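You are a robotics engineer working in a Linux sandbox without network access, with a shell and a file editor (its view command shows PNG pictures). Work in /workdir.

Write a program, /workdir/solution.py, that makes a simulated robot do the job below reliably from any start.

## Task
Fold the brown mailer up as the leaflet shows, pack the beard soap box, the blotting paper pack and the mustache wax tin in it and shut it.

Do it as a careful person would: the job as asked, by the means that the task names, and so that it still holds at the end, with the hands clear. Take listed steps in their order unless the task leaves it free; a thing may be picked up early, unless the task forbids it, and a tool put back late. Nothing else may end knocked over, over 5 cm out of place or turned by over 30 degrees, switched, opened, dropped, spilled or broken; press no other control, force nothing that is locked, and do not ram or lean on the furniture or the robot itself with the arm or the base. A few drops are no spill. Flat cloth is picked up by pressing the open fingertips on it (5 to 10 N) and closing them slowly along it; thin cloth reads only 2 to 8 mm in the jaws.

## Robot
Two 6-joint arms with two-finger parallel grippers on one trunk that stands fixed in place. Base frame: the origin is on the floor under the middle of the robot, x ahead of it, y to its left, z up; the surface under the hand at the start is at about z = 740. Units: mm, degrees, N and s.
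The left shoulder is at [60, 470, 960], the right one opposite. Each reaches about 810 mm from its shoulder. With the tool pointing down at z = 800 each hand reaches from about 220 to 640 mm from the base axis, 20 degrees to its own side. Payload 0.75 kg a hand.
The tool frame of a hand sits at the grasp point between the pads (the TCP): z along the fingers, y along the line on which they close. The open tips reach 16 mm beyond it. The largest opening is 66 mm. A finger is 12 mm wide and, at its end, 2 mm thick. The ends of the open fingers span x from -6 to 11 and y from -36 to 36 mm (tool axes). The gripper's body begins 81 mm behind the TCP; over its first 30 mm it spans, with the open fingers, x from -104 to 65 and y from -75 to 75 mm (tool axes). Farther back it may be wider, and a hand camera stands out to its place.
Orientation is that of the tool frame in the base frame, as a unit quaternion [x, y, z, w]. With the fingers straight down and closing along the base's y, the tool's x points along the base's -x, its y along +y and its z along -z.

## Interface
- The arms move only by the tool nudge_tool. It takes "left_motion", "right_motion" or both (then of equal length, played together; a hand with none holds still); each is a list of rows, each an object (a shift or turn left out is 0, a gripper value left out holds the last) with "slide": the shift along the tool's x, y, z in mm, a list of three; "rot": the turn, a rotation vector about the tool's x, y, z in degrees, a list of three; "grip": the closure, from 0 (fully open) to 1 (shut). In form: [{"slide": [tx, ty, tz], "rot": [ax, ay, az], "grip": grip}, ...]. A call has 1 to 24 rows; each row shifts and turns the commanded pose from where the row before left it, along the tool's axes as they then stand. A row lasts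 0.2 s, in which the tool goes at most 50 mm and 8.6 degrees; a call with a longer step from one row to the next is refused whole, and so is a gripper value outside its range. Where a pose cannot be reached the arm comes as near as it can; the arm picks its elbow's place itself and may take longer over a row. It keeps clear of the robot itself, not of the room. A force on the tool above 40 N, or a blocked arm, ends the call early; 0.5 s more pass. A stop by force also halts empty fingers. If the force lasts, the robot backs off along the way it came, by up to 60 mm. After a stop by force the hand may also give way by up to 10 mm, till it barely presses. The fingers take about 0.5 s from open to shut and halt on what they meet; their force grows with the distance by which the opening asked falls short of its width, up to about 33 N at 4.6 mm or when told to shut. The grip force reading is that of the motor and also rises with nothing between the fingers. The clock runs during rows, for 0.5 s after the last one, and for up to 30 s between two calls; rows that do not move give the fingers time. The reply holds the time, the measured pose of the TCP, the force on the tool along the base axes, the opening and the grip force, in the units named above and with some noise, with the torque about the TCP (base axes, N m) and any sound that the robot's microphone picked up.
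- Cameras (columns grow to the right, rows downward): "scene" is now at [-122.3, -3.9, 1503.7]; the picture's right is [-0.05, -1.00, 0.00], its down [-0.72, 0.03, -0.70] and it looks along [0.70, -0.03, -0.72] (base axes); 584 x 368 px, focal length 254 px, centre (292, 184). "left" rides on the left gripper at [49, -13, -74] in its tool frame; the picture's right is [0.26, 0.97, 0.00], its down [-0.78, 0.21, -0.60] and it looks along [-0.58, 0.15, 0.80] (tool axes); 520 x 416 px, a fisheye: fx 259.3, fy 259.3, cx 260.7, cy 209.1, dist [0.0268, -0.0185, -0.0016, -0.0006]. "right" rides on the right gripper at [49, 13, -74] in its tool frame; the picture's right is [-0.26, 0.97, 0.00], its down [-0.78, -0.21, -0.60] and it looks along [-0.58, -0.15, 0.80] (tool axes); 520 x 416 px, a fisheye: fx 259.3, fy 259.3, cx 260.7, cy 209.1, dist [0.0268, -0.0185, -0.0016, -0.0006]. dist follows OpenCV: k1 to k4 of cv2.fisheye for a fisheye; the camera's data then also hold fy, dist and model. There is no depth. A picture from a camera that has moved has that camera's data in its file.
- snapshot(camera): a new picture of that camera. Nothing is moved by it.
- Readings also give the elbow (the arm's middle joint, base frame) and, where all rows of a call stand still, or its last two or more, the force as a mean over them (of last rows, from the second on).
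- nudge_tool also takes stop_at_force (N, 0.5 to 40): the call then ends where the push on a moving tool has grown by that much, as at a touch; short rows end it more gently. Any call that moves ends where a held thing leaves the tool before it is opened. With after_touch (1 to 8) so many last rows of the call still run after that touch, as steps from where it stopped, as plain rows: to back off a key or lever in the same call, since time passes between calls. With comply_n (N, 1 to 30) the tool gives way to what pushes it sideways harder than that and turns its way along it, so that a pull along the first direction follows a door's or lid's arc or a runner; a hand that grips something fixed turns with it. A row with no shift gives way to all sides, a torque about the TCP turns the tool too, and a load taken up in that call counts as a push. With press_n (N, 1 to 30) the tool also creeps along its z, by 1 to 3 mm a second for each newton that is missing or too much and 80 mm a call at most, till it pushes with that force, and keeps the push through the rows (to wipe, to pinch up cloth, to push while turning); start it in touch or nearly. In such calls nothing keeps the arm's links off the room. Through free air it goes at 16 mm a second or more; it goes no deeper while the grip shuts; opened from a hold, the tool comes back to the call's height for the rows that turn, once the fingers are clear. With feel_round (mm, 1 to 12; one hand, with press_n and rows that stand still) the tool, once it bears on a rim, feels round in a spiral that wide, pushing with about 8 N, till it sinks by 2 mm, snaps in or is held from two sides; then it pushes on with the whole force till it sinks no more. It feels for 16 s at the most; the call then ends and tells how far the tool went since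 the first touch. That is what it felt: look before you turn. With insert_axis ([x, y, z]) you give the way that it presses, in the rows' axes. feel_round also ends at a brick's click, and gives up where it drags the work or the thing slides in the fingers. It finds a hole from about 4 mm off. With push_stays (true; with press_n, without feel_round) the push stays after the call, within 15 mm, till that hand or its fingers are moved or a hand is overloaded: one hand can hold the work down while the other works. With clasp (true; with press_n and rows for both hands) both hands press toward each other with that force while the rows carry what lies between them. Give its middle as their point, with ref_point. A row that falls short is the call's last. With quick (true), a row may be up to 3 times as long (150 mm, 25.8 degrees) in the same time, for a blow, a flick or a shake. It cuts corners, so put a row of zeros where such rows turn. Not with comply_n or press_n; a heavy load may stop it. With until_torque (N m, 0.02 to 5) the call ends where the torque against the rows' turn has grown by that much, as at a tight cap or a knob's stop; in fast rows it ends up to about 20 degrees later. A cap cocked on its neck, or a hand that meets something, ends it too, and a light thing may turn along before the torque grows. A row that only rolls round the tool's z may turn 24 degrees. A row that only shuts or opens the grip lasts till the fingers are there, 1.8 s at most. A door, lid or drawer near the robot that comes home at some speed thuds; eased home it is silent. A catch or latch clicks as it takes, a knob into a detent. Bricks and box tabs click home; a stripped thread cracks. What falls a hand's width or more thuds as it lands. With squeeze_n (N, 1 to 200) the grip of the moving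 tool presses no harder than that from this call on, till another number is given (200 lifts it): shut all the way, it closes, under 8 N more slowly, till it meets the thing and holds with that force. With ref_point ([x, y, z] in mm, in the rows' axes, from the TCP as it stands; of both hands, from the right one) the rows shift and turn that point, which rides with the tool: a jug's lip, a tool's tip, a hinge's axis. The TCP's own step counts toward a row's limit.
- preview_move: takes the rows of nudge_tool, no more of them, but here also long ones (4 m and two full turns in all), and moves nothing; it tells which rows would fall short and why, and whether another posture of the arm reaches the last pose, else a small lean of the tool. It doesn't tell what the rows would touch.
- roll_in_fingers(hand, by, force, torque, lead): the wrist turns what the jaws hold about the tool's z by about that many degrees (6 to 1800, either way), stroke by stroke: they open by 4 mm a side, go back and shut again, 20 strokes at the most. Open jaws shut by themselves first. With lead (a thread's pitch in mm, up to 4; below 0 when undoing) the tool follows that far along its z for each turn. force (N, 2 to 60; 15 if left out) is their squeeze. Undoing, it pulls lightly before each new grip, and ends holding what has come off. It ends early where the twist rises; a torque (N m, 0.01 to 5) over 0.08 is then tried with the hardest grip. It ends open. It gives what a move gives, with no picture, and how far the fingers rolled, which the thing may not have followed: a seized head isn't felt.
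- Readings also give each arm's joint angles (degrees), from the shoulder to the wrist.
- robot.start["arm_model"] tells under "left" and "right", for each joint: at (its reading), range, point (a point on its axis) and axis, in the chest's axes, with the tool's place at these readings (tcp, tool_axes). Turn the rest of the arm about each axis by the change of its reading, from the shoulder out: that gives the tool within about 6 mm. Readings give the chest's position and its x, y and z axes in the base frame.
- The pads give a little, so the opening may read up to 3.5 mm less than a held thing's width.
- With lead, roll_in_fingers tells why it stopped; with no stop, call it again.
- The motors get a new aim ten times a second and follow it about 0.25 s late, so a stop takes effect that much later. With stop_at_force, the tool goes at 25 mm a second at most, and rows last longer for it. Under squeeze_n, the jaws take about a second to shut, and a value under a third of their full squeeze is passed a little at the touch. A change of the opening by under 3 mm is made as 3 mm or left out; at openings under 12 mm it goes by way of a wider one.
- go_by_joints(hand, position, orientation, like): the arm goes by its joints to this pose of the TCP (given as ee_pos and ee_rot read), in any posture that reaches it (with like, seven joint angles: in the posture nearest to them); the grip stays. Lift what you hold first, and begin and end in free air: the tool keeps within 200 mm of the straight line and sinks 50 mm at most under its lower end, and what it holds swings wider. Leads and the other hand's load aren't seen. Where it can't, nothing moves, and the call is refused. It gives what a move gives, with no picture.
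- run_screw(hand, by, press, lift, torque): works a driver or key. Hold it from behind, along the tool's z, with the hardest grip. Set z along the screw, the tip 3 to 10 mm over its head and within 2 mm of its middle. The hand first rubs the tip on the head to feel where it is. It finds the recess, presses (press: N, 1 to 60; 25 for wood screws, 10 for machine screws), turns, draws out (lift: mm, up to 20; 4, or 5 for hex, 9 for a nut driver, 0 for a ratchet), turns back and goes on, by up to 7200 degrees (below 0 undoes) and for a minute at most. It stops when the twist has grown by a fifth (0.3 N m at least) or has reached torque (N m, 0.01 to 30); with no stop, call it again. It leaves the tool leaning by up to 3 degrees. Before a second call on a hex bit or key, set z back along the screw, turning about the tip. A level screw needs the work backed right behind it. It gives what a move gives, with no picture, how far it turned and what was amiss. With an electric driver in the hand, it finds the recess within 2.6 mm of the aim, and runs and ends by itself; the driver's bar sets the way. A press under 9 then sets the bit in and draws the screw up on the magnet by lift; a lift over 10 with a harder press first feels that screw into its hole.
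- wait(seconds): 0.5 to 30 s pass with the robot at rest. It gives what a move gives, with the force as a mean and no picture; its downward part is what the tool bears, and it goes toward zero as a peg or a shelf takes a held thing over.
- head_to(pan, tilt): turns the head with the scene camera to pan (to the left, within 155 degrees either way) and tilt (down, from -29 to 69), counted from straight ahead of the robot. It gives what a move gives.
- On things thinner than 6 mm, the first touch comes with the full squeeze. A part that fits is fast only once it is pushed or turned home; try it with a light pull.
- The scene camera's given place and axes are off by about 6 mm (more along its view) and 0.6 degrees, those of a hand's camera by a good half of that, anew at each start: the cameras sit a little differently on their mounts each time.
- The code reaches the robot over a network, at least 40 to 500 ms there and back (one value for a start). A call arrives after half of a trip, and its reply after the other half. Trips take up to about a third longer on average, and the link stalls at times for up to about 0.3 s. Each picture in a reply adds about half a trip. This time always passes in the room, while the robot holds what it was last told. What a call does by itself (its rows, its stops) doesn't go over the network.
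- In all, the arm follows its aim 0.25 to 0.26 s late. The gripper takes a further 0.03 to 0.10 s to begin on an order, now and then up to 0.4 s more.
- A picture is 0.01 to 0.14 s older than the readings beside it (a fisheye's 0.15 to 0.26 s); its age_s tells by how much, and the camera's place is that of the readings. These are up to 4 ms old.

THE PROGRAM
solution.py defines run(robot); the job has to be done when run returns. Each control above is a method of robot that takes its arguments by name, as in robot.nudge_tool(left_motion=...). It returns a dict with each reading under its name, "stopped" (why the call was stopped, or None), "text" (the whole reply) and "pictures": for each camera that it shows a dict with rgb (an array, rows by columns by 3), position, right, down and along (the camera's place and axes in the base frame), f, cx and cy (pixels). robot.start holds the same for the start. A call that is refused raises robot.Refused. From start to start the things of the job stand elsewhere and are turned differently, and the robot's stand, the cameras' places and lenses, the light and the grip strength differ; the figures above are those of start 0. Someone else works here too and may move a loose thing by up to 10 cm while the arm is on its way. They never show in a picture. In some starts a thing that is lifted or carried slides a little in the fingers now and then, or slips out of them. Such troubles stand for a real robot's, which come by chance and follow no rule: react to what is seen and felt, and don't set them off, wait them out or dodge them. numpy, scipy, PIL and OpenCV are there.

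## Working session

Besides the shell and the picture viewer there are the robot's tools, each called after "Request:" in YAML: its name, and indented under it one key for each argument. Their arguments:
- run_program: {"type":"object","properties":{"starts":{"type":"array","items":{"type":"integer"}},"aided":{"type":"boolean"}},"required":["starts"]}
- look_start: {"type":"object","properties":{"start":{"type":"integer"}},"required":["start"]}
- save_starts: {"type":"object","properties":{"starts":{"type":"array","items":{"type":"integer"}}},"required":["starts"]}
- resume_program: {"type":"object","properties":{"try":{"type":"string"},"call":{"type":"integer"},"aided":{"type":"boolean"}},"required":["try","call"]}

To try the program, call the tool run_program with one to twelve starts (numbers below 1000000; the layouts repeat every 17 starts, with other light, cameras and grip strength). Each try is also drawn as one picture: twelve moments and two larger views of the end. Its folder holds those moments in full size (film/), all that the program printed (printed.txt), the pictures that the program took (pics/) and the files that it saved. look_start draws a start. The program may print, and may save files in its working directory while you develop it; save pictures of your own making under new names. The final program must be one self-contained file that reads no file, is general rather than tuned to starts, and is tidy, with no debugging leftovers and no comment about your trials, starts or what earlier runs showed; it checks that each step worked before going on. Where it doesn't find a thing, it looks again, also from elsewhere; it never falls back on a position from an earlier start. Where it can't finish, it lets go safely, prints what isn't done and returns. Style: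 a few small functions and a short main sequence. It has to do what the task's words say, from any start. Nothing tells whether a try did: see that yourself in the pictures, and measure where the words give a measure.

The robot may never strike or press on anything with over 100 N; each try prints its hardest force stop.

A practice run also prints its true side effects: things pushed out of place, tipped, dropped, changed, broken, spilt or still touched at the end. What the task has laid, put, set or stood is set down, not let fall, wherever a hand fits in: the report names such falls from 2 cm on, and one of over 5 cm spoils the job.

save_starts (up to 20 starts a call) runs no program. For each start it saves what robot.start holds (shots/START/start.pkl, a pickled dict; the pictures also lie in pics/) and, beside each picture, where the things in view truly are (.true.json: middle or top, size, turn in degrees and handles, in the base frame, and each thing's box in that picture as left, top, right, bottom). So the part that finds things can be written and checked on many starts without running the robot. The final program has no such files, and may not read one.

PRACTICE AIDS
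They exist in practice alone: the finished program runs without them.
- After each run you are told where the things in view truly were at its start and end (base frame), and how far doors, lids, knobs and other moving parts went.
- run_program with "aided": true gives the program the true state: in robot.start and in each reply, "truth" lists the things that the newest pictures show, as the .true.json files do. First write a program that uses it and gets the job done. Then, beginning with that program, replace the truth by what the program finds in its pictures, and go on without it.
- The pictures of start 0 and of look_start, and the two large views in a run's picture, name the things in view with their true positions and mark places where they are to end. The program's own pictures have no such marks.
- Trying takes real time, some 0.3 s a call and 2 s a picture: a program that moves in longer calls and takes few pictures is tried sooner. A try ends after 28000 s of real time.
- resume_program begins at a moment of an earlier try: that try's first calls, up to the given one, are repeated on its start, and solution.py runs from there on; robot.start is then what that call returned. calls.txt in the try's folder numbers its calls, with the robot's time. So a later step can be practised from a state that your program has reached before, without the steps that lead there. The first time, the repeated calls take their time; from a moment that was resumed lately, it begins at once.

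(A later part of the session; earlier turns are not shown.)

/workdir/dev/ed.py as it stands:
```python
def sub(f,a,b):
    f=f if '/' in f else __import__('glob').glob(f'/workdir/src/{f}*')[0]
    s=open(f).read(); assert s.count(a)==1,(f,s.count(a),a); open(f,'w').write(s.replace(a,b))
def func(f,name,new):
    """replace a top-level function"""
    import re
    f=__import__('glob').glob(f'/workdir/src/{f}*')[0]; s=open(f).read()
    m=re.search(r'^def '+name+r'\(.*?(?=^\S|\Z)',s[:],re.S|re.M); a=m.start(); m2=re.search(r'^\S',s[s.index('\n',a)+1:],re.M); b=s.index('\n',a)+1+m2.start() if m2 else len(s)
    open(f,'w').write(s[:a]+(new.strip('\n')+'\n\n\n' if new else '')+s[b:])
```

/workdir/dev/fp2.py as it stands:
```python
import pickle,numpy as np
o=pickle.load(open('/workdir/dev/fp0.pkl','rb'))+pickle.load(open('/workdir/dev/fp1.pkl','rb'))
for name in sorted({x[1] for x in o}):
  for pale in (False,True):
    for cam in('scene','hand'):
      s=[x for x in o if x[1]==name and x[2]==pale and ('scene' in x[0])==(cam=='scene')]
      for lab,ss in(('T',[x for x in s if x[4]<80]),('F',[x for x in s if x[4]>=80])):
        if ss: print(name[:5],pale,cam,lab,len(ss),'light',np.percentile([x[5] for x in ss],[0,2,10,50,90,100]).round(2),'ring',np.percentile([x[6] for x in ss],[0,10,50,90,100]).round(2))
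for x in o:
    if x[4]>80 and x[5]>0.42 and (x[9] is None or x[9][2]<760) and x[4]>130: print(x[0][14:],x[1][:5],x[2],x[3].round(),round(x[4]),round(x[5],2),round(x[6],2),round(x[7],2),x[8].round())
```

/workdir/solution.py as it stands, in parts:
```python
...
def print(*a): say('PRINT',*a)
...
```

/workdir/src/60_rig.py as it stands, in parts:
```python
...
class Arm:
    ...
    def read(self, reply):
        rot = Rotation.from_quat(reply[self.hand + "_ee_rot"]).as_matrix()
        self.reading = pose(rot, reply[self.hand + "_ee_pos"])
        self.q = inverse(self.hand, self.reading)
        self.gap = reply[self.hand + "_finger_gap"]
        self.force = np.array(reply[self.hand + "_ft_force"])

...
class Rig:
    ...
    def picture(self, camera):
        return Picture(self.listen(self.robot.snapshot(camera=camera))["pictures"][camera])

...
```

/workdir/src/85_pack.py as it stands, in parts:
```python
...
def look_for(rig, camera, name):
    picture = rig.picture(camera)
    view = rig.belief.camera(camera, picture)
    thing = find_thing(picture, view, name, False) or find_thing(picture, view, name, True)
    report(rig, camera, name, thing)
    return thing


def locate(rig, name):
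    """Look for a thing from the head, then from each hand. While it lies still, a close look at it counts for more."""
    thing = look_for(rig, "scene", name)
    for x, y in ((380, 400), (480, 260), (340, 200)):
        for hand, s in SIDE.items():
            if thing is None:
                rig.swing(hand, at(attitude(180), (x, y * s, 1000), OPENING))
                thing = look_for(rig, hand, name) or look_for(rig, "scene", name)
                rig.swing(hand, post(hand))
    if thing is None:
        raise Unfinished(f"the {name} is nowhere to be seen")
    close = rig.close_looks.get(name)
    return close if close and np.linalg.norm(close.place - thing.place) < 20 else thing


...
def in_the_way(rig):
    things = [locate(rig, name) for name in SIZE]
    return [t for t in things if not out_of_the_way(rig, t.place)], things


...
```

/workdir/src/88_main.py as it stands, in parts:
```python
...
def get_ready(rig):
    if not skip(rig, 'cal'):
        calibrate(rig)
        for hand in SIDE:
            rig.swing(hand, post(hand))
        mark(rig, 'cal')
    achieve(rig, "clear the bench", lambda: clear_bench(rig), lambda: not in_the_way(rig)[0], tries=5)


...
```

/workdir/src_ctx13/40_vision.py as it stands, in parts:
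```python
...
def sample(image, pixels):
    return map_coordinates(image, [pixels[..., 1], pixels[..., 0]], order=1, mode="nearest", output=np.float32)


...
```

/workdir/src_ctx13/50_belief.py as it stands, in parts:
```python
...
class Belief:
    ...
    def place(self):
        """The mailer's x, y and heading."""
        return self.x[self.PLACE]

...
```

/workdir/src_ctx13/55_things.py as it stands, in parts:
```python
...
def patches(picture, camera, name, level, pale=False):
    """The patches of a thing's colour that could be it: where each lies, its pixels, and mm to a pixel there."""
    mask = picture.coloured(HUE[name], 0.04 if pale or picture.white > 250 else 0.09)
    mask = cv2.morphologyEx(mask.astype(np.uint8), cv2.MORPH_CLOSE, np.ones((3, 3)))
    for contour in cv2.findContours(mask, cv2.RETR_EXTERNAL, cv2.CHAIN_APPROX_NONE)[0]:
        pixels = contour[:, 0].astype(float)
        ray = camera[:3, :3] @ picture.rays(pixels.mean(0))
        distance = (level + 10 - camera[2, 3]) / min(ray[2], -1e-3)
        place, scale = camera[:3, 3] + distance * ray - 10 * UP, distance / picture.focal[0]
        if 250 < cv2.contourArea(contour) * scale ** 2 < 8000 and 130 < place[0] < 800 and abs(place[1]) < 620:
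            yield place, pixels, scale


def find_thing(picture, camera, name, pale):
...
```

View /workdir/dev/sheet.png

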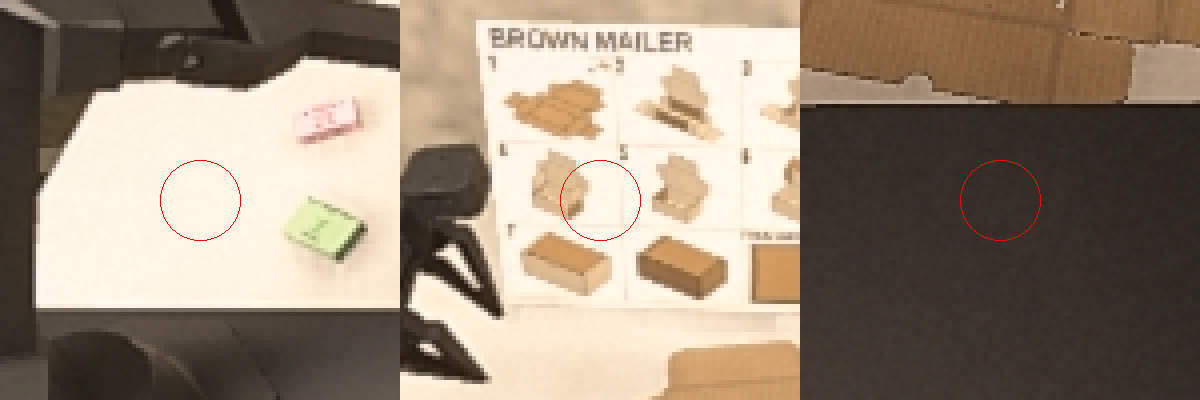

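```bash
cd /workdir && cp -r src src_ctx14 && python3 - <<'E'
exec(open('/workdir/dev/ed.py').read())
sub('55','''        if 250 < cv2.contourArea(contour) * scale ** 2 < 8000 and 130 < place[0] < 800 and abs(place[1]) < 620:
            yield place, pixels, scale
''','''        if 250 < cv2.contourArea(contour) * scale ** 2 < 8000 and 130 < place[0] < 800 and abs(place[1]) < 620:
            if not pale or sample(picture.light, pixels).mean() > 0.4 * picture.white:
                yield place, pixels, scale
''')
sub('85','''def locate(rig, name):
    """Look for a thing from the head, then from each hand. While it lies still, a close look at it counts for more."""
    thing = look_for(rig, "scene", name)
''','''def look_twice(rig, camera, name):
    """Grain may make a patch of a thing's colour, but not twice in one place."""
    first = look_for(rig, camera, name)
    second = first and look_for(rig, camera, name)
    return second if second and np.linalg.norm(first.place - second.place) < 15 else None


def locate(rig, name):
    """Look for a thing from the head, then from each hand. While it lies still, a close look at it counts for more."""
    thing = look_twice(rig, "scene", name)
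''')
sub('85','thing = look_for(rig, hand, name) or look_for(rig, "scene", name)','thing = look_twice(rig, hand, name) or look_twice(rig, "scene", name)')
sub('88','lambda: not in_the_way(rig)[0], tries=5)','lambda: not in_the_way(rig)[0], tries=8)')
E
python3 dev/fp.py 071,061 0 & python3 dev/fp.py 071,061 1; wait; python3 dev/fp2.py | grep -v " hand " | head -60
```

```text
beard False scene T 394 light [0.31 0.64 0.72 0.86 0.94 1.  ] ring [0.   0.   0.   0.29 0.43]
beard True scene T 17 light [0.3  0.3  0.32 0.37 0.75 0.81] ring [0.2  0.21 0.22 0.31 0.33]
blott False scene T 365 light [0.27 0.46 0.89 1.01 1.05 1.13] ring [0.   0.   0.   0.26 0.76]
blott True scene T 53 light [0.29 0.29 0.32 0.52 1.03 1.05] ring [0.   0.   0.27 0.45 0.51]
musta False scene T 501 light [0.43 0.53 0.64 0.85 0.94 1.04] ring [0.   0.   0.   0.21 0.82]
musta True scene T 12 light [0.39 0.4  0.43 0.89 0.91 0.92] ring [0.  0.  0.  0.2 0.2]
musta True scene F 2 light [1.04 1.04 1.04 1.05 1.07 1.07] ring [0. 0. 0. 0. 0.]
061_start67/pics/110_right.png beard False [451. 507. 740.] 134 0.61 0.0 0.71 [281. 212.]
061_start67/pics/110_right.png blott False [342. 496. 740.] 133 0.92 0.0 0.76 [313. 203.]
061_start67/pics/160_right.png beard False [453. 507. 740.] 135 0.62 0.0 0.64 [281. 213.]
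061_start67/pics/160_right.png blott False [342. 498. 740.] 135 0.92 0.0 0.74 [313. 204.]
061_start67/pics/293_right.png beard False [452. 509. 740.] 136 0.61 0.0 0.69 [280. 212.]
061_start67/pics/293_right.png blott False [342. 496. 740.] 134 0.91 0.0 0.74 [312. 203.]
061_start67/pics/462_right.png beard False [450. 507. 740.] 134 0.64 0.0 0.68 [280. 210.]
061_start67/pics/462_right.png blott False [341. 495. 740.] 133 0.97 0.0 0.76 [313. 201.]
061_start67/pics/471_right.png beard False [443. 517. 740.] 140 0.48 0.34 0.38 [283. 211.]
061_start67/pics/539_right.png beard False [452. 506. 740.] 133 0.64 0.0 0.7 [281. 211.]
061_start67/pics/539_right.png blott False [342. 494. 740.] 132 0.93 0.0 0.68 [313. 202.]
061_start67/pics/602_right.png blott False [340. 497. 740.] 134 0.97 0.0 0.47 [313. 203.]
061_start67/pics/702_right.png beard False [451. 510. 740.] 137 0.62 0.0 0.64 [280. 211.]
061_start67/pics/702_right.png blott False [342. 496. 740.] 133 0.92 0.0 0.71 [312. 202.]
061_start67/pics/712_right.png beard False [446. 514. 740.] 139 0.51 0.45 0.45 [282. 211.]
061_start67/pics/759_right.png beard False [452. 507. 740.] 135 0.65 0.0 0.71 [280. 211.]
061_start67/pics/759_right.png blott False [342. 496. 740.] 133 0.97 0.0 0.67 [312. 202.]
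061_start67/pics/858_right.png beard False [451. 508. 740.] 135 0.62 0.0 0.7 [281. 212.]
061_start67/pics/858_right.png blott False [341. 496. 740.] 133 0.93 0.0 0.68 [313. 203.]
061_start67/pics/893_right.png blott False [342. 496. 740.] 133 0.91 0.0 0.7 [312. 203.]
061_start72/pics/194_right.png beard False [705. 600. 740.] 297 0.51 0.0 0.79 [205. 266.]
061_start72/pics/564_right.png blott False [349. 292. 740.] 161 0.96 0.0 1.24 [293. 219.]
061_start72/pics/649_right.png blott True [349. 294. 740.] 159 0.94 0.0 1.27 [292. 219.]
061_start72/pics/814_right.png beard True [719. 621. 740.] 322 0.49 0.0 0.59 [203. 267.]
061_start72/pics/975_right.png beard True [721. 619. 740.] 321 0.47 0.0 0.63 [203. 266.]
061_start72/pics/1049_right.png beard True [723. 621. 740.] 662 0.5 0.0 1.12 [201. 266.]
061_start72/pics/1096_right.png beard False [721. 618. 740.] 656 0.5 0.0 0.75 [202. 266.]
061_start72/pics/1132_right.png beard True [723. 623. 740.] 659 0.5 0.0 0.83 [204. 265.]
071_start118/pics/476_right.png beard False [445. 508. 740.] 133 0.52 0.43 0.38 [282. 211.]
071_start118/pics/727_right.png musta True [426. 588. 740.] 953 1.04 0.15 1.02 [292. 218.]
071_start118/pics/1107_right.png musta True [444. 565. 740.] 605 0.99 0.53 1.0 [285. 216.]
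071_start122/pics/175_scene.png musta True [795. 227. 740.] 734 1.04 0.0 0.88 [248. 119.]
071_start122/pics/1227_scene.png musta True [330. 550. 740.] 915 1.07 0.0 0.69 [152. 196.]
061_start64/pics/578_right.png musta True [200. 427. 740.] 824 1.14 0.34 1.28 [337. 225.]
061_start68/pics/272_right.png musta False [731. 138. 740.] 658 0.98 0.23 1.29 [115. 214.]
061_start68/pics/452_right.png musta False [193. 446. 740.] 814 1.0 0.29 1.0 [338. 223.]
061_start68/pics/897_right.png musta False [343. 454. 740.] 816 1.02 0.0 0.73 [290. 234.]
061_start70/pics/244_left.png musta False [ 613. -489.  740.] 140 0.75 0.0 0.3 [291. 221.]
061_start70/pics/331_left.png musta False [ 613. -487.  740.] 139 0.79 0.0 0.3 [292. 221.]
061_start70/pics/465_left.png musta False [ 612. -486.  740.] 138 0.82 0.0 0.41 [291. 221.]
061_start70/pics/497_left.png musta False [ 613. -486.  740.] 138 0.76 0.0 0.42 [291. 222.]
061_start70/pics/773_left.png musta False [664. 260. 740.] 640 1.0 0.12 1.25 [511.  82.]
071_start121/pics/209_left.png musta False [ 567. -497.  740.] 146 0.71 0.0 0.39 [275. 222.]
071_start121/pics/234_left.png musta False [ 543. -612.  740.] 248 0.69 0.0 1.28 [119. 364.]
071_start121/pics/297_left.png musta False [ 566. -496.  740.] 145 0.76 0.0 0.34 [276. 221.]
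071_start121/pics/425_left.png musta False [ 567. -497.  740.] 146 0.76 0.15 0.41 [276. 221.]
071_start123/pics/125_right.png blott True [350. 301. 740.] 152 0.86 0.0 1.11 [292. 222.]
071_start123/pics/174_right.png blott True [350. 300. 740.] 154 0.88 0.0 0.95 [292. 220.]
071_start123/pics/342_right.png blott True [351. 302. 740.] 152 0.93 0.0 1.05 [292. 219.]
071_start123/pics/419_right.png blott True [350. 300. 740.] 153 0.94 0.0 1.08 [292. 219.]
071_start123/pics/507_right.png blott True [350. 302. 740.] 152 0.91 0.0 1.05 [293. 220.]
071_start123/pics/676_right.png blott True [350. 302. 740.] 152 0.92 0.0 1.01 [292. 219.]
071_start123/pics/847_right.png blott True [351. 303. 740.] 151 0.9 0.0 1.11 [292. 220.]
```

```bash
cd /workdir && python3 - <<'E'
exec(open('/workdir/dev/ed.py').read())
sub('85','''                thing = look_twice(rig, hand, name) or look_twice(rig, "scene", name)
''','''                thing = look_twice(rig, hand, name)
                if thing is None or thing.place[1] * s < 0:
                    thing = look_twice(rig, "scene", name)
''')
E
python3 dev/final.py && python3 -c "
import ast,sys
src=open('solution.py').read(); exec(src); print('ok')" && python3 -m pyflakes solution.py 2>/dev/null | head
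```

```text
1783 lines; longest 137
ok
```

Request:
run_program:
  starts: [116,126,127,128,129,130,131,132,133,134,135,136]
  aided: false

```text
start 116: the program ran to its end; ended at 1821 s after 1107 calls; force stops 0; side effects: none; picture: runs/072_start116/film.png
truly, at the start (base frame, mm): brown mailer middle [351.0, 27.0, 741.0], turned -101.0 degrees; beard soap box middle [591.0, 330.0, 750.0], turned -143.0 degrees; brown mailer inside top [355.0, 26.0, 743.0], turned -101.0 degrees; blotting paper pack middle [361.0, 319.0, 749.0], turned 75.0 degrees; mustache wax tin middle [457.0, -262.0, 749.0], turned -69.0 degrees; brown mailer right back ear middle [414.0, -102.0, 741.0], turned to 0.0 degrees (shut 90.0, open 0.0); brown mailer right outer wall middle [327.0, -95.0, 741.0], turned to -0.0 degrees (shut 90.0, open 0.0); brown mailer right wall top middle [321.0, -130.0, 741.0], turned to 0.0 degrees (shut 90.0, open 0.0); brown mailer right inner wall middle [314.0, -163.0, 741.0], turned to 0.0 degrees (shut 90.0, open 0.0); brown mailer right lid wing middle [503.0, -110.0, 741.0], turned to 0.0 degrees (shut 90.0, open 0.0); brown mailer back wall middle [438.0, 10.0, 741.0], turned to -0.0 degrees (shut 90.0, open 0.0); brown mailer right front ear middle [244.0, -69.0, 741.0], turned to -0.0 degrees (shut 90.0, open 0.0); brown mailer lid middle [522.0, -6.0, 741.0], turned to -0.0 degrees (shut 90.0, open 0.0); brown mailer left wall top middle [382.0, 184.0, 741.0], turned to 0.0 degrees (shut 90.0, open 0.0); brown mailer left inner wall middle [388.0, 218.0, 741.0], turned to 0.0 degrees (shut 90.0, open 0.0); brown mailer left outer wall middle [375.0, 150.0, 741.0], turned to -0.0 degrees (shut 90.0, open 0.0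)
truly, at the end (base frame, mm): brown mailer left wall top middle [367.0, 104.0, 805.0], turned to 90.3 degrees (shut 90.0, open 0.0); brown mailer right wall top middle [367.0, -76.0, 805.0], turned to 90.4 degrees (shut 90.0, open 0.0); brown mailer left outer wall middle [367.0, 107.0, 773.0], turned to 89.6 degrees (shut 90.0, open 0.0); brown mailer left lid wing middle [369.0, 95.0, 779.0], turned to 91.8 degrees (shut 90.0, open 0.0); brown mailer right outer wall middle [367.0, -80.0, 773.0], turned to 89.6 degrees (shut 90.0, open 0.0); brown mailer left inner wall middle [367.0, 100.0, 773.0], turned to 89.0 degrees (shut 90.0, open 0.0); brown mailer right lid wing middle [368.0, -67.0, 779.0], turned to 92.9 degrees (shut 90.0, open 0.0); brown mailer right inner wall middle [367.0, -73.0, 773.0], turned to 89.0 degrees (shut 90.0, open 0.0); brown mailer lid middle [368.0, 14.0, 802.0], turned to 91.5 degrees (shut 90.0, open 0.0); brown mailer front wall middle [310.0, 14.0, 773.0], turned to 89.3 degrees (shut 90.0, open 0.0); brown mailer back wall middle [423.0, 14.0, 773.0], turned to 90.9 degrees (shut 90.0, open 0.0)
truly, parts that move: brown mailer right back ear turns from 90 (shut) to 0 (open) degrees: 0 at the start, -50.7 to 154.1 on the way, 89.5 at the end; brown mailer right outer wall turns from 90 (shut) to 0 (open) degrees: -0 at the start, -0.1 to 90.4 on the way, 89.6 at the end; brown mailer right wall top turns from 90 (shut) to 0 (open) degrees: 0 at the start, 0 to 98.4 on the way, 90.4 at the end; brown mailer right inner wall turns from 90 (shut) to 0 (open) degrees: 0 at the start, -0.1 to 107.5 on the way, 89 at the end; brown mailer right lid wing turns from 90 (shut) to 0 (open) degrees: 0 at the start, -0.1 to 159.1 on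 the way, 92.9 at the end; brown mailer back wall turns from 90 (shut) to 0 (open) degrees: -0 at the start, -0 to 153.9 on the way, 90.9 at the end; brown mailer right front ear turns from 90 (shut) to 0 (open) degrees: -0 at the start, -67.8 to 154.1 on the way, 89.5 at the end; brown mailer lid turns from 90 (shut) to 0 (open) degrees: -0 at the start, -4.7 to 91.5 on the way, 91.5 at the end
The mailer is folded, packed and shut.

start 126: the program ran to its end; ended at 1836 s after 1214 calls; force stops 1, the hardest at 40 N; side effects: none; picture: runs/072_start126/film.png
truly, at the start (base frame, mm): brown mailer middle [288.0, 36.0, 741.0], turned -81.0 degrees; beard soap box middle [250.0, 337.0, 750.0], turned 38.0 degrees; brown mailer inside top [292.0, 36.0, 743.0], turned -81.0 degrees; blotting paper pack middle [454.0, 296.0, 749.0], turned -96.0 degrees; mustache wax tin middle [487.0, -277.0, 749.0], turned 139.0 degrees; brown mailer left back ear middle [355.0, 163.0, 741.0], turned to 0.0 degrees (shut 90.0, open 0.0); brown mailer left wall top middle [262.0, 193.0, 741.0], turned to 0.0 degrees (shut 90.0, open 0.0); brown mailer left lid wing middle [443.0, 168.0, 741.0], turned to 0.0 degrees (shut 90.0, open 0.0); brown mailer left inner wall middle [256.0, 227.0, 741.0], turned to 0.0 degrees (shut 90.0, open 0.0); brown mailer left outer wall middle [268.0, 159.0, 741.0], turned to -0.0 degrees (shut 90.0, open 0.0); brown mailer back wall middle [375.0, 50.0, 741.0], turned to -0.0 degrees (shut 90.0, open 0.0); brown mailer right outer wall middle [309.0, -88.0, 741.0], turned to -0.0 degrees (shut 90.0, open 0.0); brown mailer lid middle [460.0, 65.0, 741.0], turned to -0.0 degrees (shut 90.0, open 0.0); brown mailer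 right front ear middle [222.0, -92.0, 741.0], turned to -0.0 degrees (shut 90.0, open 0.0); brown mailer right wall top middle [315.0, -122.0, 741.0], turned to 0.0 degrees (shut 90.0, open 0.0); brown mailer left front ear middle [184.0, 135.0, 741.0], turned to -0.0 degrees (shut 90.0, open 0.0)
truly, at the end (base frame, mm): brown mailer right wall top middle [369.0, -84.0, 804.0], turned to 93.1 degrees (shut 90.0, open 0.0); brown mailer left wall top middle [370.0, 96.0, 805.0], turned to 89.5 degrees (shut 90.0, open 0.0); brown mailer right outer wall middle [369.0, -88.0, 773.0], turned to 89.6 degrees (shut 90.0, open 0.0); brown mailer right lid wing middle [371.0, -76.0, 779.0], turned to 91.2 degrees (shut 90.0, open 0.0); brown mailer right inner wall middle [369.0, -81.0, 773.0], turned to 86.3 degrees (shut 90.0, open 0.0); brown mailer left outer wall middle [370.0, 99.0, 773.0], turned to 89.6 degrees (shut 90.0, open 0.0); brown mailer left lid wing middle [371.0, 87.0, 779.0], turned to 92.4 degrees (shut 90.0, open 0.0); brown mailer left inner wall middle [370.0, 92.0, 774.0], turned to 89.8 degrees (shut 90.0, open 0.0); brown mailer lid middle [370.0, 6.0, 802.0], turned to 91.5 degrees (shut 90.0, open 0.0); brown mailer front wall middle [313.0, 6.0, 773.0], turned to 89.4 degrees (shut 90.0, open 0.0); brown mailer back wall middle [425.0, 6.0, 773.0], turned to 90.9 degrees (shut 90.0, open 0.0)
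truly, parts that move: brown mailer left back ear turns from 90 (shut) to 0 (open) degrees: 0 at the start, -47.6 to 155.4 on the way, 89.5 at the end; brown mailer left wall top turns from 90 (shut) to 0 (open) degrees: 0 at the start, 0 to 99.1 on the way, 89.5 at the end; brown mailer left lid wing turns from 90 (shut) to 0 (open) degrees: 0 at the start, -0.1 to 158.6 on the way, 92.4 at the end; brown mailer left inner wall turns from 90 (shut) to 0 (open) degrees: 0 at the start, -0.1 to 111.2 on the way, 89.8 at the end; brown mailer left outer wall turns from 90 (shut) to 0 (open) degrees: -0 at the start, -0 to 90.4 on the way, 89.6 at the end; brown mailer back wall turns from 90 (shut) to 0 (open) degrees: -0 at the start, -0 to 153.1 on the way, 90.9 at the end; brown mailer right outer wall turns from 90 (shut) to 0 (open) degrees: -0 at the start, -0.1 to 90.4 on the way, 89.6 at the end; brown mailer lid turns from 90 (shut) to 0 (open) degrees: -0 at the start, -4.4 to 91.5 on the way, 91.5 at the end
raise the front wall: a move was stopped: stopped in row 2 (right hand): the force on the tool passed its limit at 40 N (the readings are from after the stop); the commanded pose is now the measured one
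The mailer is folded, packed and shut.

start 127: the program ran to its end; ended at 1366 s after 941 calls; force stops 0; side effects: none; picture: runs/072_start127/film.png
truly, at the start (base frame, mm): brown mailer middle [354.0, 10.0, 741.0], turned -61.0 degrees; beard soap box middle [413.0, 421.0, 750.0], turned -25.0 degrees; brown mailer inside top [357.0, 12.0, 743.0], turned -61.0 degrees; blotting paper pack middle [633.0, 280.0, 749.0], turned -71.0 degrees; mustache wax tin middle [338.0, -268.0, 749.0], turned -46.0 degrees; brown mailer left lid wing middle [456.0, 187.0, 741.0], turned to 0.0 degrees (shut 90.0, open 0.0); brown mailer right front ear middle [334.0, -132.0, 741.0], turned to -0.0 degrees (shut 90.0, open 0.0); brown mailer right outer wall middle [415.0, -99.0, 741.0], turned to -0.0 degrees (shut 90.0, open 0.0); brown mailer left back ear middle [374.0, 153.0, 741.0], turned to 0.0 degrees (shut 90.0, open 0.0); brown mailer front wall middle [277.0, -32.0, 741.0], turned to 0.0 degrees (shut 90.0, open 0.0); brown mailer right wall top middle [431.0, -130.0, 741.0], turned to 0.0 degrees (shut 90.0, open 0.0); brown mailer right inner wall middle [448.0, -160.0, 741.0], turned to 0.0 degrees (shut 90.0, open 0.0); brown mailer right back ear middle [485.0, -48.0, 741.0], turned to 0.0 degrees (shut 90.0, open 0.0); brown mailer left inner wall middle [260.0, 180.0, 741.0], turned to 0.0 degrees (shut 90.0, open 0.0); brown mailer left wall top middle [277.0, 150.0, 741.0], turned to 0.0 degrees (shut 90.0, open 0.0); brown mailer back wall middle [431.0, 53.0, 741.0], turned to -0.0 degrees (shut 90.0, open 0.0)
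truly, at the end (base frame, mm): brown mailer middle [357.0, 13.0, 741.0], turned -89.0 degrees; beard soap box middle [360.0, 60.0, 753.0], turned -176.0 degrees; brown mailer inside top [361.0, 13.0, 743.0], turned -89.0 degrees; blotting paper pack middle [648.0, 345.0, 749.0], turned -74.0 degrees; mustache wax tin middle [342.0, -364.0, 749.0], turned -58.0 degrees; brown mailer left lid wing middle [413.0, 119.0, 860.0], turned to 0.4 degrees (shut 90.0, open 0.0); brown mailer right lid wing middle [416.0, -91.0, 860.0], turned to -0.0 degrees (shut 90.0, open 0.0); brown mailer left wall top middle [356.0, 103.0, 805.0], turned to 90.4 degrees (shut 90.0, open 0.0); brown mailer right wall top middle [358.0, -77.0, 804.0], turned to 90.5 degrees (shut 90.0, open 0.0); brown mailer tuck flap middle [415.0, 14.0, 942.0], turned to -0.6 degrees (shut 90.0, open 0.0); brown mailer left outer wall middle [356.0, 107.0, 773.0], turned to 89.6 degrees (shut 90.0, open 0.0); brown mailer right outer wall middle [358.0, -80.0, 773.0], turned to 89.6 degrees (shut 90.0, open 0.0); brown mailer left inner wall middle [356.0, 100.0, 773.0], turned to 89.0 degrees (shut 90.0, open 0.0); brown mailer right inner wall middle [358.0, -73.0, 773.0], turned to 88.8 degrees (shut 90.0, open 0.0); brown mailer lid middle [414.0, 14.0, 859.0], turned to 0.3 degrees (shut 90.0, open 0.0); brown mailer front wall middle [300.0, 13.0, 773.0], turned to 89.7 degrees (shut 90.0, open 0.0)
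truly, parts that move: brown mailer left lid wing turns from 90 (shut) to 0 (open) degrees: 0 at the start, -0.3 to 12.9 on the way, 0.4 at the end; brown mailer right front ear turns from 90 (shut) to 0 (open) degrees: -0 at the start, -67.3 to 155.5 on the way, 89.5 at the end; brown mailer right outer wall turns from 90 (shut) to 0 (open) degrees: -0 at the start, -0.1 to 90.4 on the way, 89.6 at the end; brown mailer left back ear turns from 90 (shut) to 0 (open) degrees: 0 at the start, -43.6 to 151.3 on the way, 89.5 at the end; brown mailer front wall turns from 90 (shut) to 0 (open) degrees: 0 at the start, 0 to 157.7 on the way, 89.7 at the end; brown mailer right wall top turns from 90 (shut) to 0 (open) degrees: 0 at the start, 0 to 99.5 on the way, 90.5 at the end; brown mailer right inner wall turns from 90 (shut) to 0 (open) degrees: 0 at the start, -0.1 to 104 on the way, 88.8 at the end; brown mailer right back ear turns from 90 (shut) to 0 (open) degrees: 0 at the start, -43.7 to 153.6 on the way, 89.5 at the end
clear the bench: the blotting paper pack is not in the fingers
pack the blotting paper pack: no hand gets at the blotting paper pack
pack the blotting paper pack: no hand gets at the blotting paper pack
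pack the blotting paper pack: no hand gets at the blotting paper pack
pack the blotting paper pack: no hand gets at the blotting paper pack
pack the blotting paper pack: no hand gets at the blotting paper pack
pack the blotting paper pack: no hand gets at the blotting paper pack
pack the blotting paper pack: no hand gets at the blotting paper pack
pack the blotting paper pack: no hand gets at the blotting paper pack
pack the blotting paper pack: no hand gets at the blotting paper pack
pack the blotting paper pack: no hand gets at the blotting paper pack
Stopped (could not pack the blotting paper pack). Not done: pack it, shut it

start 128: the program ran to its end; ended at 1627 s after 1082 calls; force stops 0; side effects: none; picture: runs/072_start128/film.png
truly, at the start (base frame, mm): brown mailer middle [267.0, 46.0, 741.0], turned -89.0 degrees; beard soap box middle [276.0, 392.0, 750.0], turned 68.0 degrees; brown mailer inside top [271.0, 46.0, 743.0], turned -89.0 degrees; blotting paper pack middle [404.0, 303.0, 749.0], turned -137.0 degrees; mustache wax tin middle [432.0, -285.0, 749.0], turned -171.0 degrees; brown mailer right back ear middle [357.0, -67.0, 741.0], turned to 0.0 degrees (shut 90.0, open 0.0); brown mailer right outer wall middle [270.0, -79.0, 741.0], turned to -0.0 degrees (shut 90.0, open 0.0); brown mailer right wall top middle [271.0, -114.0, 741.0], turned to 0.0 degrees (shut 90.0, open 0.0); brown mailer right lid wing middle [444.0, -55.0, 741.0], turned to 0.0 degrees (shut 90.0, open 0.0); brown mailer right inner wall middle [272.0, -148.0, 741.0], turned to 0.0 degrees (shut 90.0, open 0.0); brown mailer left inner wall middle [262.0, 240.0, 741.0], turned to 0.0 degrees (shut 90.0, open 0.0); brown mailer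 back wall middle [355.0, 48.0, 741.0], turned to -0.0 degrees (shut 90.0, open 0.0); brown mailer left wall top middle [263.0, 206.0, 741.0], turned to 0.0 degrees (shut 90.0, open 0.0); brown mailer lid middle [442.0, 50.0, 741.0], turned to -0.0 degrees (shut 90.0, open 0.0); brown mailer right front ear middle [183.0, -71.0, 741.0], turned to -0.0 degrees (shut 90.0, open 0.0); brown mailer left back ear middle [351.0, 163.0, 741.0], turned to 0.0 degrees (shut 90.0, open 0.0)
truly, at the end (base frame, mm): brown mailer left wall top middle [369.0, 99.0, 805.0], turned to 88.6 degrees (shut 90.0, open 0.0); brown mailer right wall top middle [368.0, -81.0, 804.0], turned to 91.4 degrees (shut 90.0, open 0.0); brown mailer left outer wall middle [369.0, 103.0, 773.0], turned to 89.6 degrees (shut 90.0, open 0.0); brown mailer right outer wall middle [368.0, -84.0, 773.0], turned to 89.6 degrees (shut 90.0, open 0.0); brown mailer left lid wing middle [370.0, 90.0, 779.0], turned to 92.7 degrees (shut 90.0, open 0.0); brown mailer left inner wall middle [369.0, 96.0, 774.0], turned to 90.8 degrees (shut 90.0, open 0.0); brown mailer right lid wing middle [369.0, -72.0, 779.0], turned to 91.7 degrees (shut 90.0, open 0.0); brown mailer right inner wall middle [368.0, -77.0, 773.0], turned to 88.0 degrees (shut 90.0, open 0.0); brown mailer lid middle [369.0, 9.0, 802.0], turned to 91.5 degrees (shut 90.0, open 0.0); brown mailer front wall middle [312.0, 10.0, 773.0], turned to 89.4 degrees (shut 90.0, open 0.0); brown mailer back wall middle [424.0, 9.0, 773.0], turned to 90.9 degrees (shut 90.0, open 0.0); leaflet middle [752.0, 102.0, 873.0], turned -83.0 degrees
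truly, parts that move: brown mailer right back ear turns from 90 (shut) to 0 (open) degrees: 0 at the start, -47.9 to 149.9 on the way, 89.5 at the end; brown mailer right outer wall turns from 90 (shut) to 0 (open) degrees: -0 at the start, -0.1 to 90.4 on the way, 89.6 at the end; brown mailer right wall top turns from 90 (shut) to 0 (open) degrees: 0 at the start, 0 to 99.3 on the way, 91.4 at the end; brown mailer right lid wing turns from 90 (shut) to 0 (open) degrees: 0 at the start, -1.3 to 157.2 on the way, 91.7 at the end; brown mailer right inner wall turns from 90 (shut) to 0 (open) degrees: 0 at the start, -0.1 to 111.6 on the way, 88 at the end; brown mailer left inner wall turns from 90 (shut) to 0 (open) degrees: 0 at the start, -0.1 to 110.4 on the way, 90.8 at the end; brown mailer back wall turns from 90 (shut) to 0 (open) degrees: -0 at the start, -0 to 153.1 on the way, 90.9 at the end; brown mailer left wall top turns from 90 (shut) to 0 (open) degrees: 0 at the start, 0 to 98.8 on the way, 88.6 at the end
The mailer is folded, packed and shut.

start 129: the program ran to its end; ended at 1852 s after 1142 calls; force stops 0; side effects: none; picture: runs/072_start129/film.png
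truly, at the start (base frame, mm): brown mailer middle [353.0, 145.0, 741.0], turned -125.0 degrees; beard soap box middle [329.0, 353.0, 750.0], turned 88.0 degrees; brown mailer inside top [356.0, 143.0, 743.0], turned -125.0 degrees; blotting paper pack middle [505.0, 416.0, 749.0], turned 64.0 degrees; mustache wax tin middle [425.0, -329.0, 749.0], turned 79.0 degrees; brown mailer right wall top middle [262.0, 13.0, 741.0], turned to 0.0 degrees (shut 90.0, open 0.0); brown mailer right outer wall middle [282.0, 42.0, 741.0], turned to -0.0 degrees (shut 90.0, open 0.0); brown mailer right inner wall middle [243.0, -15.0, 741.0], turned to 0.0 degrees (shut 90.0, open 0.0); brown mailer right back ear middle [359.0, 1.0, 741.0], turned to 0.0 degrees (shut 90.0, open 0.0); brown mailer left front ear middle [347.0, 289.0, 741.0], turned to -0.0 degrees (shut 90.0, open 0.0); brown mailer left wall top middle [444.0, 277.0, 741.0], turned to 0.0 degrees (shut 90.0, open 0.0); brown mailer left inner wall middle [463.0, 305.0, 741.0], turned to 0.0 degrees (shut 90.0, open 0.0); brown mailer right front ear middle [217.0, 99.0, 741.0], turned to -0.0 degrees (shut 90.0, open 0.0); brown mailer left outer wall middle [424.0, 248.0, 741.0], turned to -0.0 degrees (shut 90.0, open 0.0); brown mailer right lid wing middle [437.0, -41.0, 741.0], turned to 0.0 degrees (shut 90.0, open 0.0); brown mailer back wall middle [426.0, 95.0, 741.0], turned to -0.0 degrees (shut 90.0, open 0.0)
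truly, at the end (base frame, mm): brown mailer right wall top middle [373.0, -87.0, 804.0], turned to 91.6 degrees (shut 90.0, open 0.0); brown mailer left wall top middle [377.0, 93.0, 805.0], turned to 89.1 degrees (shut 90.0, open 0.0); brown mailer right outer wall middle [373.0, -90.0, 773.0], turned to 89.6 degrees (shut 90.0, open 0.0); brown mailer right lid wing middle [375.0, -78.0, 779.0], turned to 93.0 degrees (shut 90.0, open 0.0); brown mailer right inner wall middle [373.0, -83.0, 773.0], turned to 87.7 degrees (shut 90.0, open 0.0); brown mailer left outer wall middle [377.0, 97.0, 773.0], turned to 89.6 degrees (shut 90.0, open 0.0); brown mailer left lid wing middle [378.0, 84.0, 779.0], turned to 92.0 degrees (shut 90.0, open 0.0); brown mailer left inner wall middle [377.0, 90.0, 774.0], turned to 90.2 degrees (shut 90.0, open 0.0); brown mailer lid middle [376.0, 3.0, 802.0], turned to 91.5 degrees (shut 90.0, open 0.0); brown mailer front wall middle [318.0, 4.0, 773.0], turned to 89.3 degrees (shut 90.0, open 0.0); brown mailer back wall middle [431.0, 2.0, 773.0], turned to 90.9 degrees (shut 90.0, open 0.0)
truly, parts that move: brown mailer right wall top turns from 90 (shut) to 0 (open) degrees: 0 at the start, 0 to 98.5 on the way, 91.6 at the end; brown mailer right outer wall turns from 90 (shut) to 0 (open) degrees: -0 at the start, -0.1 to 90.4 on the way, 89.6 at the end; brown mailer right inner wall turns from 90 (shut) to 0 (open) degrees: 0 at the start, -0.1 to 109.4 on the way, 87.7 at the end; brown mailer right back ear turns from 90 (shut) to 0 (open) degrees: 0 at the start, -69.3 to 157 on the way, 89.5 at the end; brown mailer left front ear turns from 90 (shut) to 0 (open) degrees: -0 at the start, -54.7 to 153.3 on the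 way, 89.5 at the end; brown mailer left wall top turns from 90 (shut) to 0 (open) degrees: 0 at the start, 0 to 99 on the way, 89.1 at the end; brown mailer left inner wall turns from 90 (shut) to 0 (open) degrees: 0 at the start, -0.1 to 110.5 on the way, 90.2 at the end; brown mailer right front ear turns from 90 (shut) to 0 (open) degrees: -0 at the start, -54.7 to 150.3 on the way, 89.5 at the end
The mailer is folded, packed and shut.

start 130: the program ran to its end; ended at 1880 s after 1158 calls; force stops 0; side effects: none; picture: runs/072_start130/film.png
truly, at the start (base frame, mm): brown mailer middle [357.0, 73.0, 741.0], turned -57.0 degrees; beard soap box middle [381.0, 342.0, 750.0], turned -110.0 degrees; brown mailer inside top [360.0, 75.0, 743.0], turned -57.0 degrees; blotting paper pack middle [634.0, 308.0, 749.0], turned 26.0 degrees; mustache wax tin middle [282.0, -375.0, 749.0], turned -97.0 degrees; brown mailer left lid wing middle [445.0, 257.0, 741.0], turned to 0.0 degrees (shut 90.0, open 0.0); brown mailer right front ear middle [348.0, -71.0, 741.0], turned to -0.0 degrees (shut 90.0, open 0.0); brown mailer tuck flap middle [571.0, 214.0, 741.0], turned to -0.0 degrees (shut 90.0, open 0.0); brown mailer left back ear middle [366.0, 217.0, 741.0], turned to 0.0 degrees (shut 90.0, open 0.0); brown mailer lid middle [502.0, 169.0, 741.0], turned to -0.0 degrees (shut 90.0, open 0.0); brown mailer right outer wall middle [425.0, -31.0, 741.0], turned to -0.0 degrees (shut 90.0, open 0.0); brown mailer right wall top middle [445.0, -61.0, 741.0], turned to 0.0 degrees (shut 90.0, open 0.0); brown mailer right inner wall middle [464.0, -89.0, 741.0], turned to 0.0 degrees (shut 90.0, open 0.0); brown mailer front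 wall middle [283.0, 25.0, 741.0], turned to 0.0 degrees (shut 90.0, open 0.0); brown mailer back wall middle [430.0, 121.0, 741.0], turned to -0.0 degrees (shut 90.0, open 0.0); brown mailer left wall top middle [269.0, 206.0, 741.0], turned to 0.0 degrees (shut 90.0, open 0.0)
truly, at the end (base frame, mm): brown mailer left wall top middle [364.0, 110.0, 804.0], turned to 92.0 degrees (shut 90.0, open 0.0); brown mailer right wall top middle [369.0, -71.0, 804.0], turned to 92.3 degrees (shut 90.0, open 0.0); brown mailer left outer wall middle [364.0, 113.0, 773.0], turned to 89.6 degrees (shut 90.0, open 0.0); brown mailer left lid wing middle [366.0, 100.0, 779.0], turned to 93.0 degrees (shut 90.0, open 0.0); brown mailer left inner wall middle [364.0, 106.0, 773.0], turned to 87.3 degrees (shut 90.0, open 0.0); brown mailer right outer wall middle [369.0, -74.0, 773.0], turned to 89.6 degrees (shut 90.0, open 0.0); brown mailer right lid wing middle [370.0, -62.0, 779.0], turned to 92.3 degrees (shut 90.0, open 0.0); brown mailer right inner wall middle [369.0, -67.0, 773.0], turned to 87.1 degrees (shut 90.0, open 0.0); brown mailer lid middle [367.0, 20.0, 802.0], turned to 91.5 degrees (shut 90.0, open 0.0); brown mailer front wall middle [310.0, 18.0, 773.0], turned to 89.3 degrees (shut 90.0, open 0.0); brown mailer back wall middle [423.0, 21.0, 773.0], turned to 90.9 degrees (shut 90.0, open 0.0)
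truly, parts that move: brown mailer left lid wing turns from 90 (shut) to 0 (open) degrees: 0 at the start, -0.4 to 159.4 on the way, 93 at the end; brown mailer right front ear turns from 90 (shut) to 0 (open) degrees: -0 at the start, -58.6 to 155.3 on the way, 89.5 at the end; brown mailer tuck flap turns from 90 (shut) to 0 (open) degrees: -0 at the start, -0.8 to 124 on the way, 88.1 at the end; brown mailer left back ear turns from 90 (shut) to 0 (open) degrees: 0 at the start, -66.3 to 154.8 on the way, 89.5 at the end; brown mailer lid turns from 90 (shut) to 0 (open) degrees: -0 at the start, -11.1 to 91.5 on the way, 91.5 at the end; brown mailer right outer wall turns from 90 (shut) to 0 (open) degrees: -0 at the start, -0.1 to 90.4 on the way, 89.6 at the end; brown mailer right wall top turns from 90 (shut) to 0 (open) degrees: 0 at the start, 0 to 99.3 on the way, 92.3 at the end; brown mailer right inner wall turns from 90 (shut) to 0 (open) degrees: 0 at the start, -0.1 to 110.7 on the way, 87.1 at the end
The mailer is folded, packed and shut.

start 131: the program ran to its end; ended at 1890 s after 1168 calls; force stops 0; side effects: none; picture: runs/072_start131/film.png
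truly, at the start (base frame, mm): brown mailer middle [374.0, -102.0, 741.0], turned -126.0 degrees; beard soap box middle [598.0, 322.0, 750.0], turned 32.0 degrees; brown mailer inside top [377.0, -104.0, 743.0], turned -126.0 degrees; blotting paper pack middle [647.0, 126.0, 749.0], turned -45.0 degrees; mustache wax tin middle [433.0, -463.0, 749.0], turned -66.0 degrees; brown mailer right outer wall middle [300.0, -203.0, 741.0], turned to -0.0 degrees (shut 90.0, open 0.0); brown mailer right front ear middle [236.0, -144.0, 741.0], turned to -0.0 degrees (shut 90.0, open 0.0); brown mailer right wall top middle [280.0, -231.0, 741.0], turned to 0.0 degrees (shut 90.0, open 0.0); brown mailer front wall middle [303.0, -50.0, 741.0], turned to 0.0 degrees (shut 90.0, open 0.0); brown mailer right back ear middle [376.0, -246.0, 741.0], turned to 0.0 degrees (shut 90.0, open 0.0); brown mailer right inner wall middle [259.0, -259.0, 741.0], turned to 0.0 degrees (shut 90.0, open 0.0); brown mailer back wall middle [445.0, -154.0, 741.0], turned to -0.0 degrees (shut 90.0, open 0.0); brown mailer right lid wing middle [453.0, -290.0, 741.0], turned to 0.0 degrees (shut 90.0, open 0.0); brown mailer left outer wall middle [447.0, -1.0, 741.0], turned to -0.0 degrees (shut 90.0, open 0.0); brown mailer lid middle [515.0, -205.0, 741.0], turned to -0.0 degrees (shut 90.0, open 0.0); brown mailer left front ear middle [371.0, 42.0, 741.0], turned to -0.0 degrees (shut 90.0, open 0.0)
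truly, at the end (base frame, mm): brown mailer right wall top middle [360.0, -79.0, 804.0], turned to 91.9 degrees (shut 90.0, open 0.0); brown mailer left wall top middle [353.0, 102.0, 805.0], turned to 88.5 degrees (shut 90.0, open 0.0); brown mailer right outer wall middle [361.0, -82.0, 773.0], turned to 89.6 degrees (shut 90.0, open 0.0); brown mailer right lid wing middle [360.0, -69.0, 781.0], turned to 92.8 degrees (shut 90.0, open 0.0); brown mailer left outer wall middle [353.0, 105.0, 773.0], turned to 89.6 degrees (shut 90.0, open 0.0); brown mailer left lid wing middle [354.0, 92.0, 781.0], turned to 92.9 degrees (shut 90.0, open 0.0); brown mailer right inner wall middle [360.0, -75.0, 773.0], turned to 87.4 degrees (shut 90.0, open 0.0); brown mailer left inner wall middle [353.0, 98.0, 774.0], turned to 90.8 degrees (shut 90.0, open 0.0); brown mailer lid middle [357.0, 12.0, 804.0], turned to 89.5 degrees (shut 90.0, open 0.0); brown mailer tuck flap middle [303.0, 9.0, 776.0], turned to 90.1 degrees (shut 90.0, open 0.0); brown mailer front wall middle [300.0, 9.0, 773.0], turned to 89.4 degrees (shut 90.0, open 0.0); brown mailer back wall middle [413.0, 14.0, 773.0], turned to 90.9 degrees (shut 90.0, open 0.0)
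truly, parts that move: brown mailer right outer wall turns from 90 (shut) to 0 (open) degrees: -0 at the start, -0.1 to 90.4 on the way, 89.6 at the end; brown mailer right front ear turns from 90 (shut) to 0 (open) degrees: -0 at the start, -70.9 to 156.2 on the way, 89.5 at the end; brown mailer right wall top turns from 90 (shut) to 0 (open) degrees: 0 at the start, 0 to 99.3 on the way, 91.9 at the end; brown mailer front wall turns from 90 (shut) to 0 (open) degrees: 0 at the start, 0 to 158.8 on the way, 89.4 at the end; brown mailer right back ear turns from 90 (shut) to 0 (open) degrees: 0 at the start, -49.2 to 154.4 on the way, 89.5 at the end; brown mailer right inner wall turns from 90 (shut) to 0 (open) degrees: 0 at the start, -0.1 to 110.4 on the way, 87.4 at the end; brown mailer back wall turns from 90 (shut) to 0 (open) degrees: -0 at the start, -0 to 153.4 on the way, 90.9 at the end; brown mailer right lid wing turns from 90 (shut) to 0 (open) degrees: 0 at the start, -0.1 to 159.1 on the way, 92.8 at the end
The mailer is folded, packed and shut.

start 132: the program ran to its end; ended at 1965 s after 1108 calls; force stops 0; side effects: none; picture: runs/072_start132/film.png
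truly, at the start (base frame, mm): brown mailer middle [325.0, 42.0, 741.0], turned -66.0 degrees; beard soap box middle [464.0, 296.0, 750.0], turned 58.0 degrees; brown mailer inside top [329.0, 44.0, 743.0], turned -66.0 degrees; blotting paper pack middle [521.0, 386.0, 749.0], turned -4.0 degrees; mustache wax tin middle [406.0, -266.0, 749.0], turned 111.0 degrees; brown mailer left lid wing middle [441.0, 210.0, 741.0], turned to 0.0 degrees (shut 90.0, open 0.0); brown mailer left back ear middle [357.0, 182.0, 741.0], turned to 0.0 degrees (shut 90.0, open 0.0); brown mailer left inner wall middle [245.0, 219.0, 741.0], turned to 0.0 degrees (shut 90.0, open 0.0); brown mailer left wall top middle [259.0, 188.0, 741.0], turned to 0.0 degrees (shut 90.0, open 0.0); brown mailer left outer wall middle [274.0, 156.0, 741.0], turned to -0.0 degrees (shut 90.0, open 0.0); brown mailer right front ear middle [294.0, -99.0, 741.0], turned to -0.0 degrees (shut 90.0, open 0.0); brown mailer lid middle [484.0, 114.0, 741.0], turned to -0.0 degrees (shut 90.0, open 0.0); brown mailer front wall middle [245.0, 6.0, 741.0], turned to 0.0 degrees (shut 90.0, open 0.0); brown mailer back wall middle [406.0, 78.0, 741.0], turned to -0.0 degrees (shut 90.0, open 0.0); brown mailer right outer wall middle [377.0, -72.0, 741.0], turned to -0.0 degrees (shut 90.0, open 0.0); brown mailer right wall top middle [391.0, -104.0, 741.0], turned to 0.0 degrees (shut 90.0, open 0.0)
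truly, at the end (base frame, mm): brown mailer left wall top middle [368.0, 100.0, 804.0], turned to 92.9 degrees (shut 90.0, open 0.0); brown mailer right wall top middle [363.0, -81.0, 804.0], turned to 91.0 degrees (shut 90.0, open 0.0); brown mailer left outer wall middle [368.0, 103.0, 773.0], turned to 89.6 degrees (shut 90.0, open 0.0); brown mailer left lid wing middle [369.0, 90.0, 779.0], turned to 93.5 degrees (shut 90.0, open 0.0); brown mailer left inner wall middle [368.0, 96.0, 773.0], turned to 86.5 degrees (shut 90.0, open 0.0); brown mailer right outer wall middle [363.0, -84.0, 773.0], turned to 89.6 degrees (shut 90.0, open 0.0); brown mailer right lid wing middle [364.0, -70.0, 779.0], turned to 94.7 degrees (shut 90.0, open 0.0); brown mailer right inner wall middle [363.0, -77.0, 773.0], turned to 88.4 degrees (shut 90.0, open 0.0); brown mailer lid middle [366.0, 10.0, 802.0], turned to 91.4 degrees (shut 90.0, open 0.0); brown mailer front wall middle [309.0, 11.0, 773.0], turned to 89.3 degrees (shut 90.0, open 0.0); brown mailer back wall middle [422.0, 8.0, 773.0], turned to 91.0 degrees (shut 90.0, open 0.0)
truly, parts that move: brown mailer left lid wing turns from 90 (shut) to 0 (open) degrees: 0 at the start, -0.5 to 159.9 on the way, 93.5 at the end; brown mailer left back ear turns from 90 (shut) to 0 (open) degrees: 0 at the start, -55.5 to 152.4 on the way, 89.5 at the end; brown mailer left inner wall turns from 90 (shut) to 0 (open) degrees: 0 at the start, -0.1 to 110.5 on the way, 86.5 at the end; brown mailer left wall top turns from 90 (shut) to 0 (open) degrees: 0 at the start, 0 to 99.2 on the way, 92.9 at the end; brown mailer left outer wall turns from 90 (shut) to 0 (open) degrees: -0 at the start, -0 to 90.5 on the way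, 89.6 at the end; brown mailer right front ear turns from 90 (shut) to 0 (open) degrees: -0 at the start, -64.5 to 152.4 on the way, 89.6 at the end; brown mailer lid turns from 90 (shut) to 0 (open) degrees: -0 at the start, -5.3 to 91.4 on the way, 91.4 at the end; brown mailer front wall turns from 90 (shut) to 0 (open) degrees: 0 at the start, 0 to 156.8 on the way, 89.3 at the end
The mailer is folded, packed and shut.

start 133: the program ran to its end; ended at 1986 s after 1145 calls; force stops 0; side effects: none; picture: runs/072_start133/film.png
truly, at the start (base frame, mm): brown mailer middle [351.0, 27.0, 741.0], turned -101.0 degrees; beard soap box middle [591.0, 330.0, 750.0], turned -143.0 degrees; brown mailer inside top [355.0, 26.0, 743.0], turned -101.0 degrees; blotting paper pack middle [361.0, 319.0, 749.0], turned 75.0 degrees; mustache wax tin middle [457.0, -262.0, 749.0], turned -69.0 degrees; brown mailer left inner wall middle [388.0, 218.0, 741.0], turned to 0.0 degrees (shut 90.0, open 0.0); brown mailer left wall top middle [382.0, 184.0, 741.0], turned to 0.0 degrees (shut 90.0, open 0.0); brown mailer left outer wall middle [375.0, 150.0, 741.0], turned to -0.0 degrees (shut 90.0, open 0.0); brown mailer left front ear middle [288.0, 157.0, 741.0], turned to -0.0 degrees (shut 90.0, open 0.0); brown mailer left back ear middle [458.0, 124.0, 741.0], turned to 0.0 degrees (shut 90.0, open 0.0); brown mailer front wall middle [265.0, 44.0, 741.0], turned to 0.0 degrees (shut 90.0, open 0.0); brown mailer right front ear middle [244.0, -69.0, 741.0], turned to -0.0 degrees (shut 90.0, open 0.0); brown mailer right outer wall middle [327.0, -95.0, 741.0], turned to -0.0 degrees (shut 90.0, open 0.0); brown mailer right wall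 top middle [321.0, -130.0, 741.0], turned to 0.0 degrees (shut 90.0, open 0.0); brown mailer back wall middle [438.0, 10.0, 741.0], turned to -0.0 degrees (shut 90.0, open 0.0); brown mailer left lid wing middle [543.0, 97.0, 741.0], turned to 0.0 degrees (shut 90.0, open 0.0)
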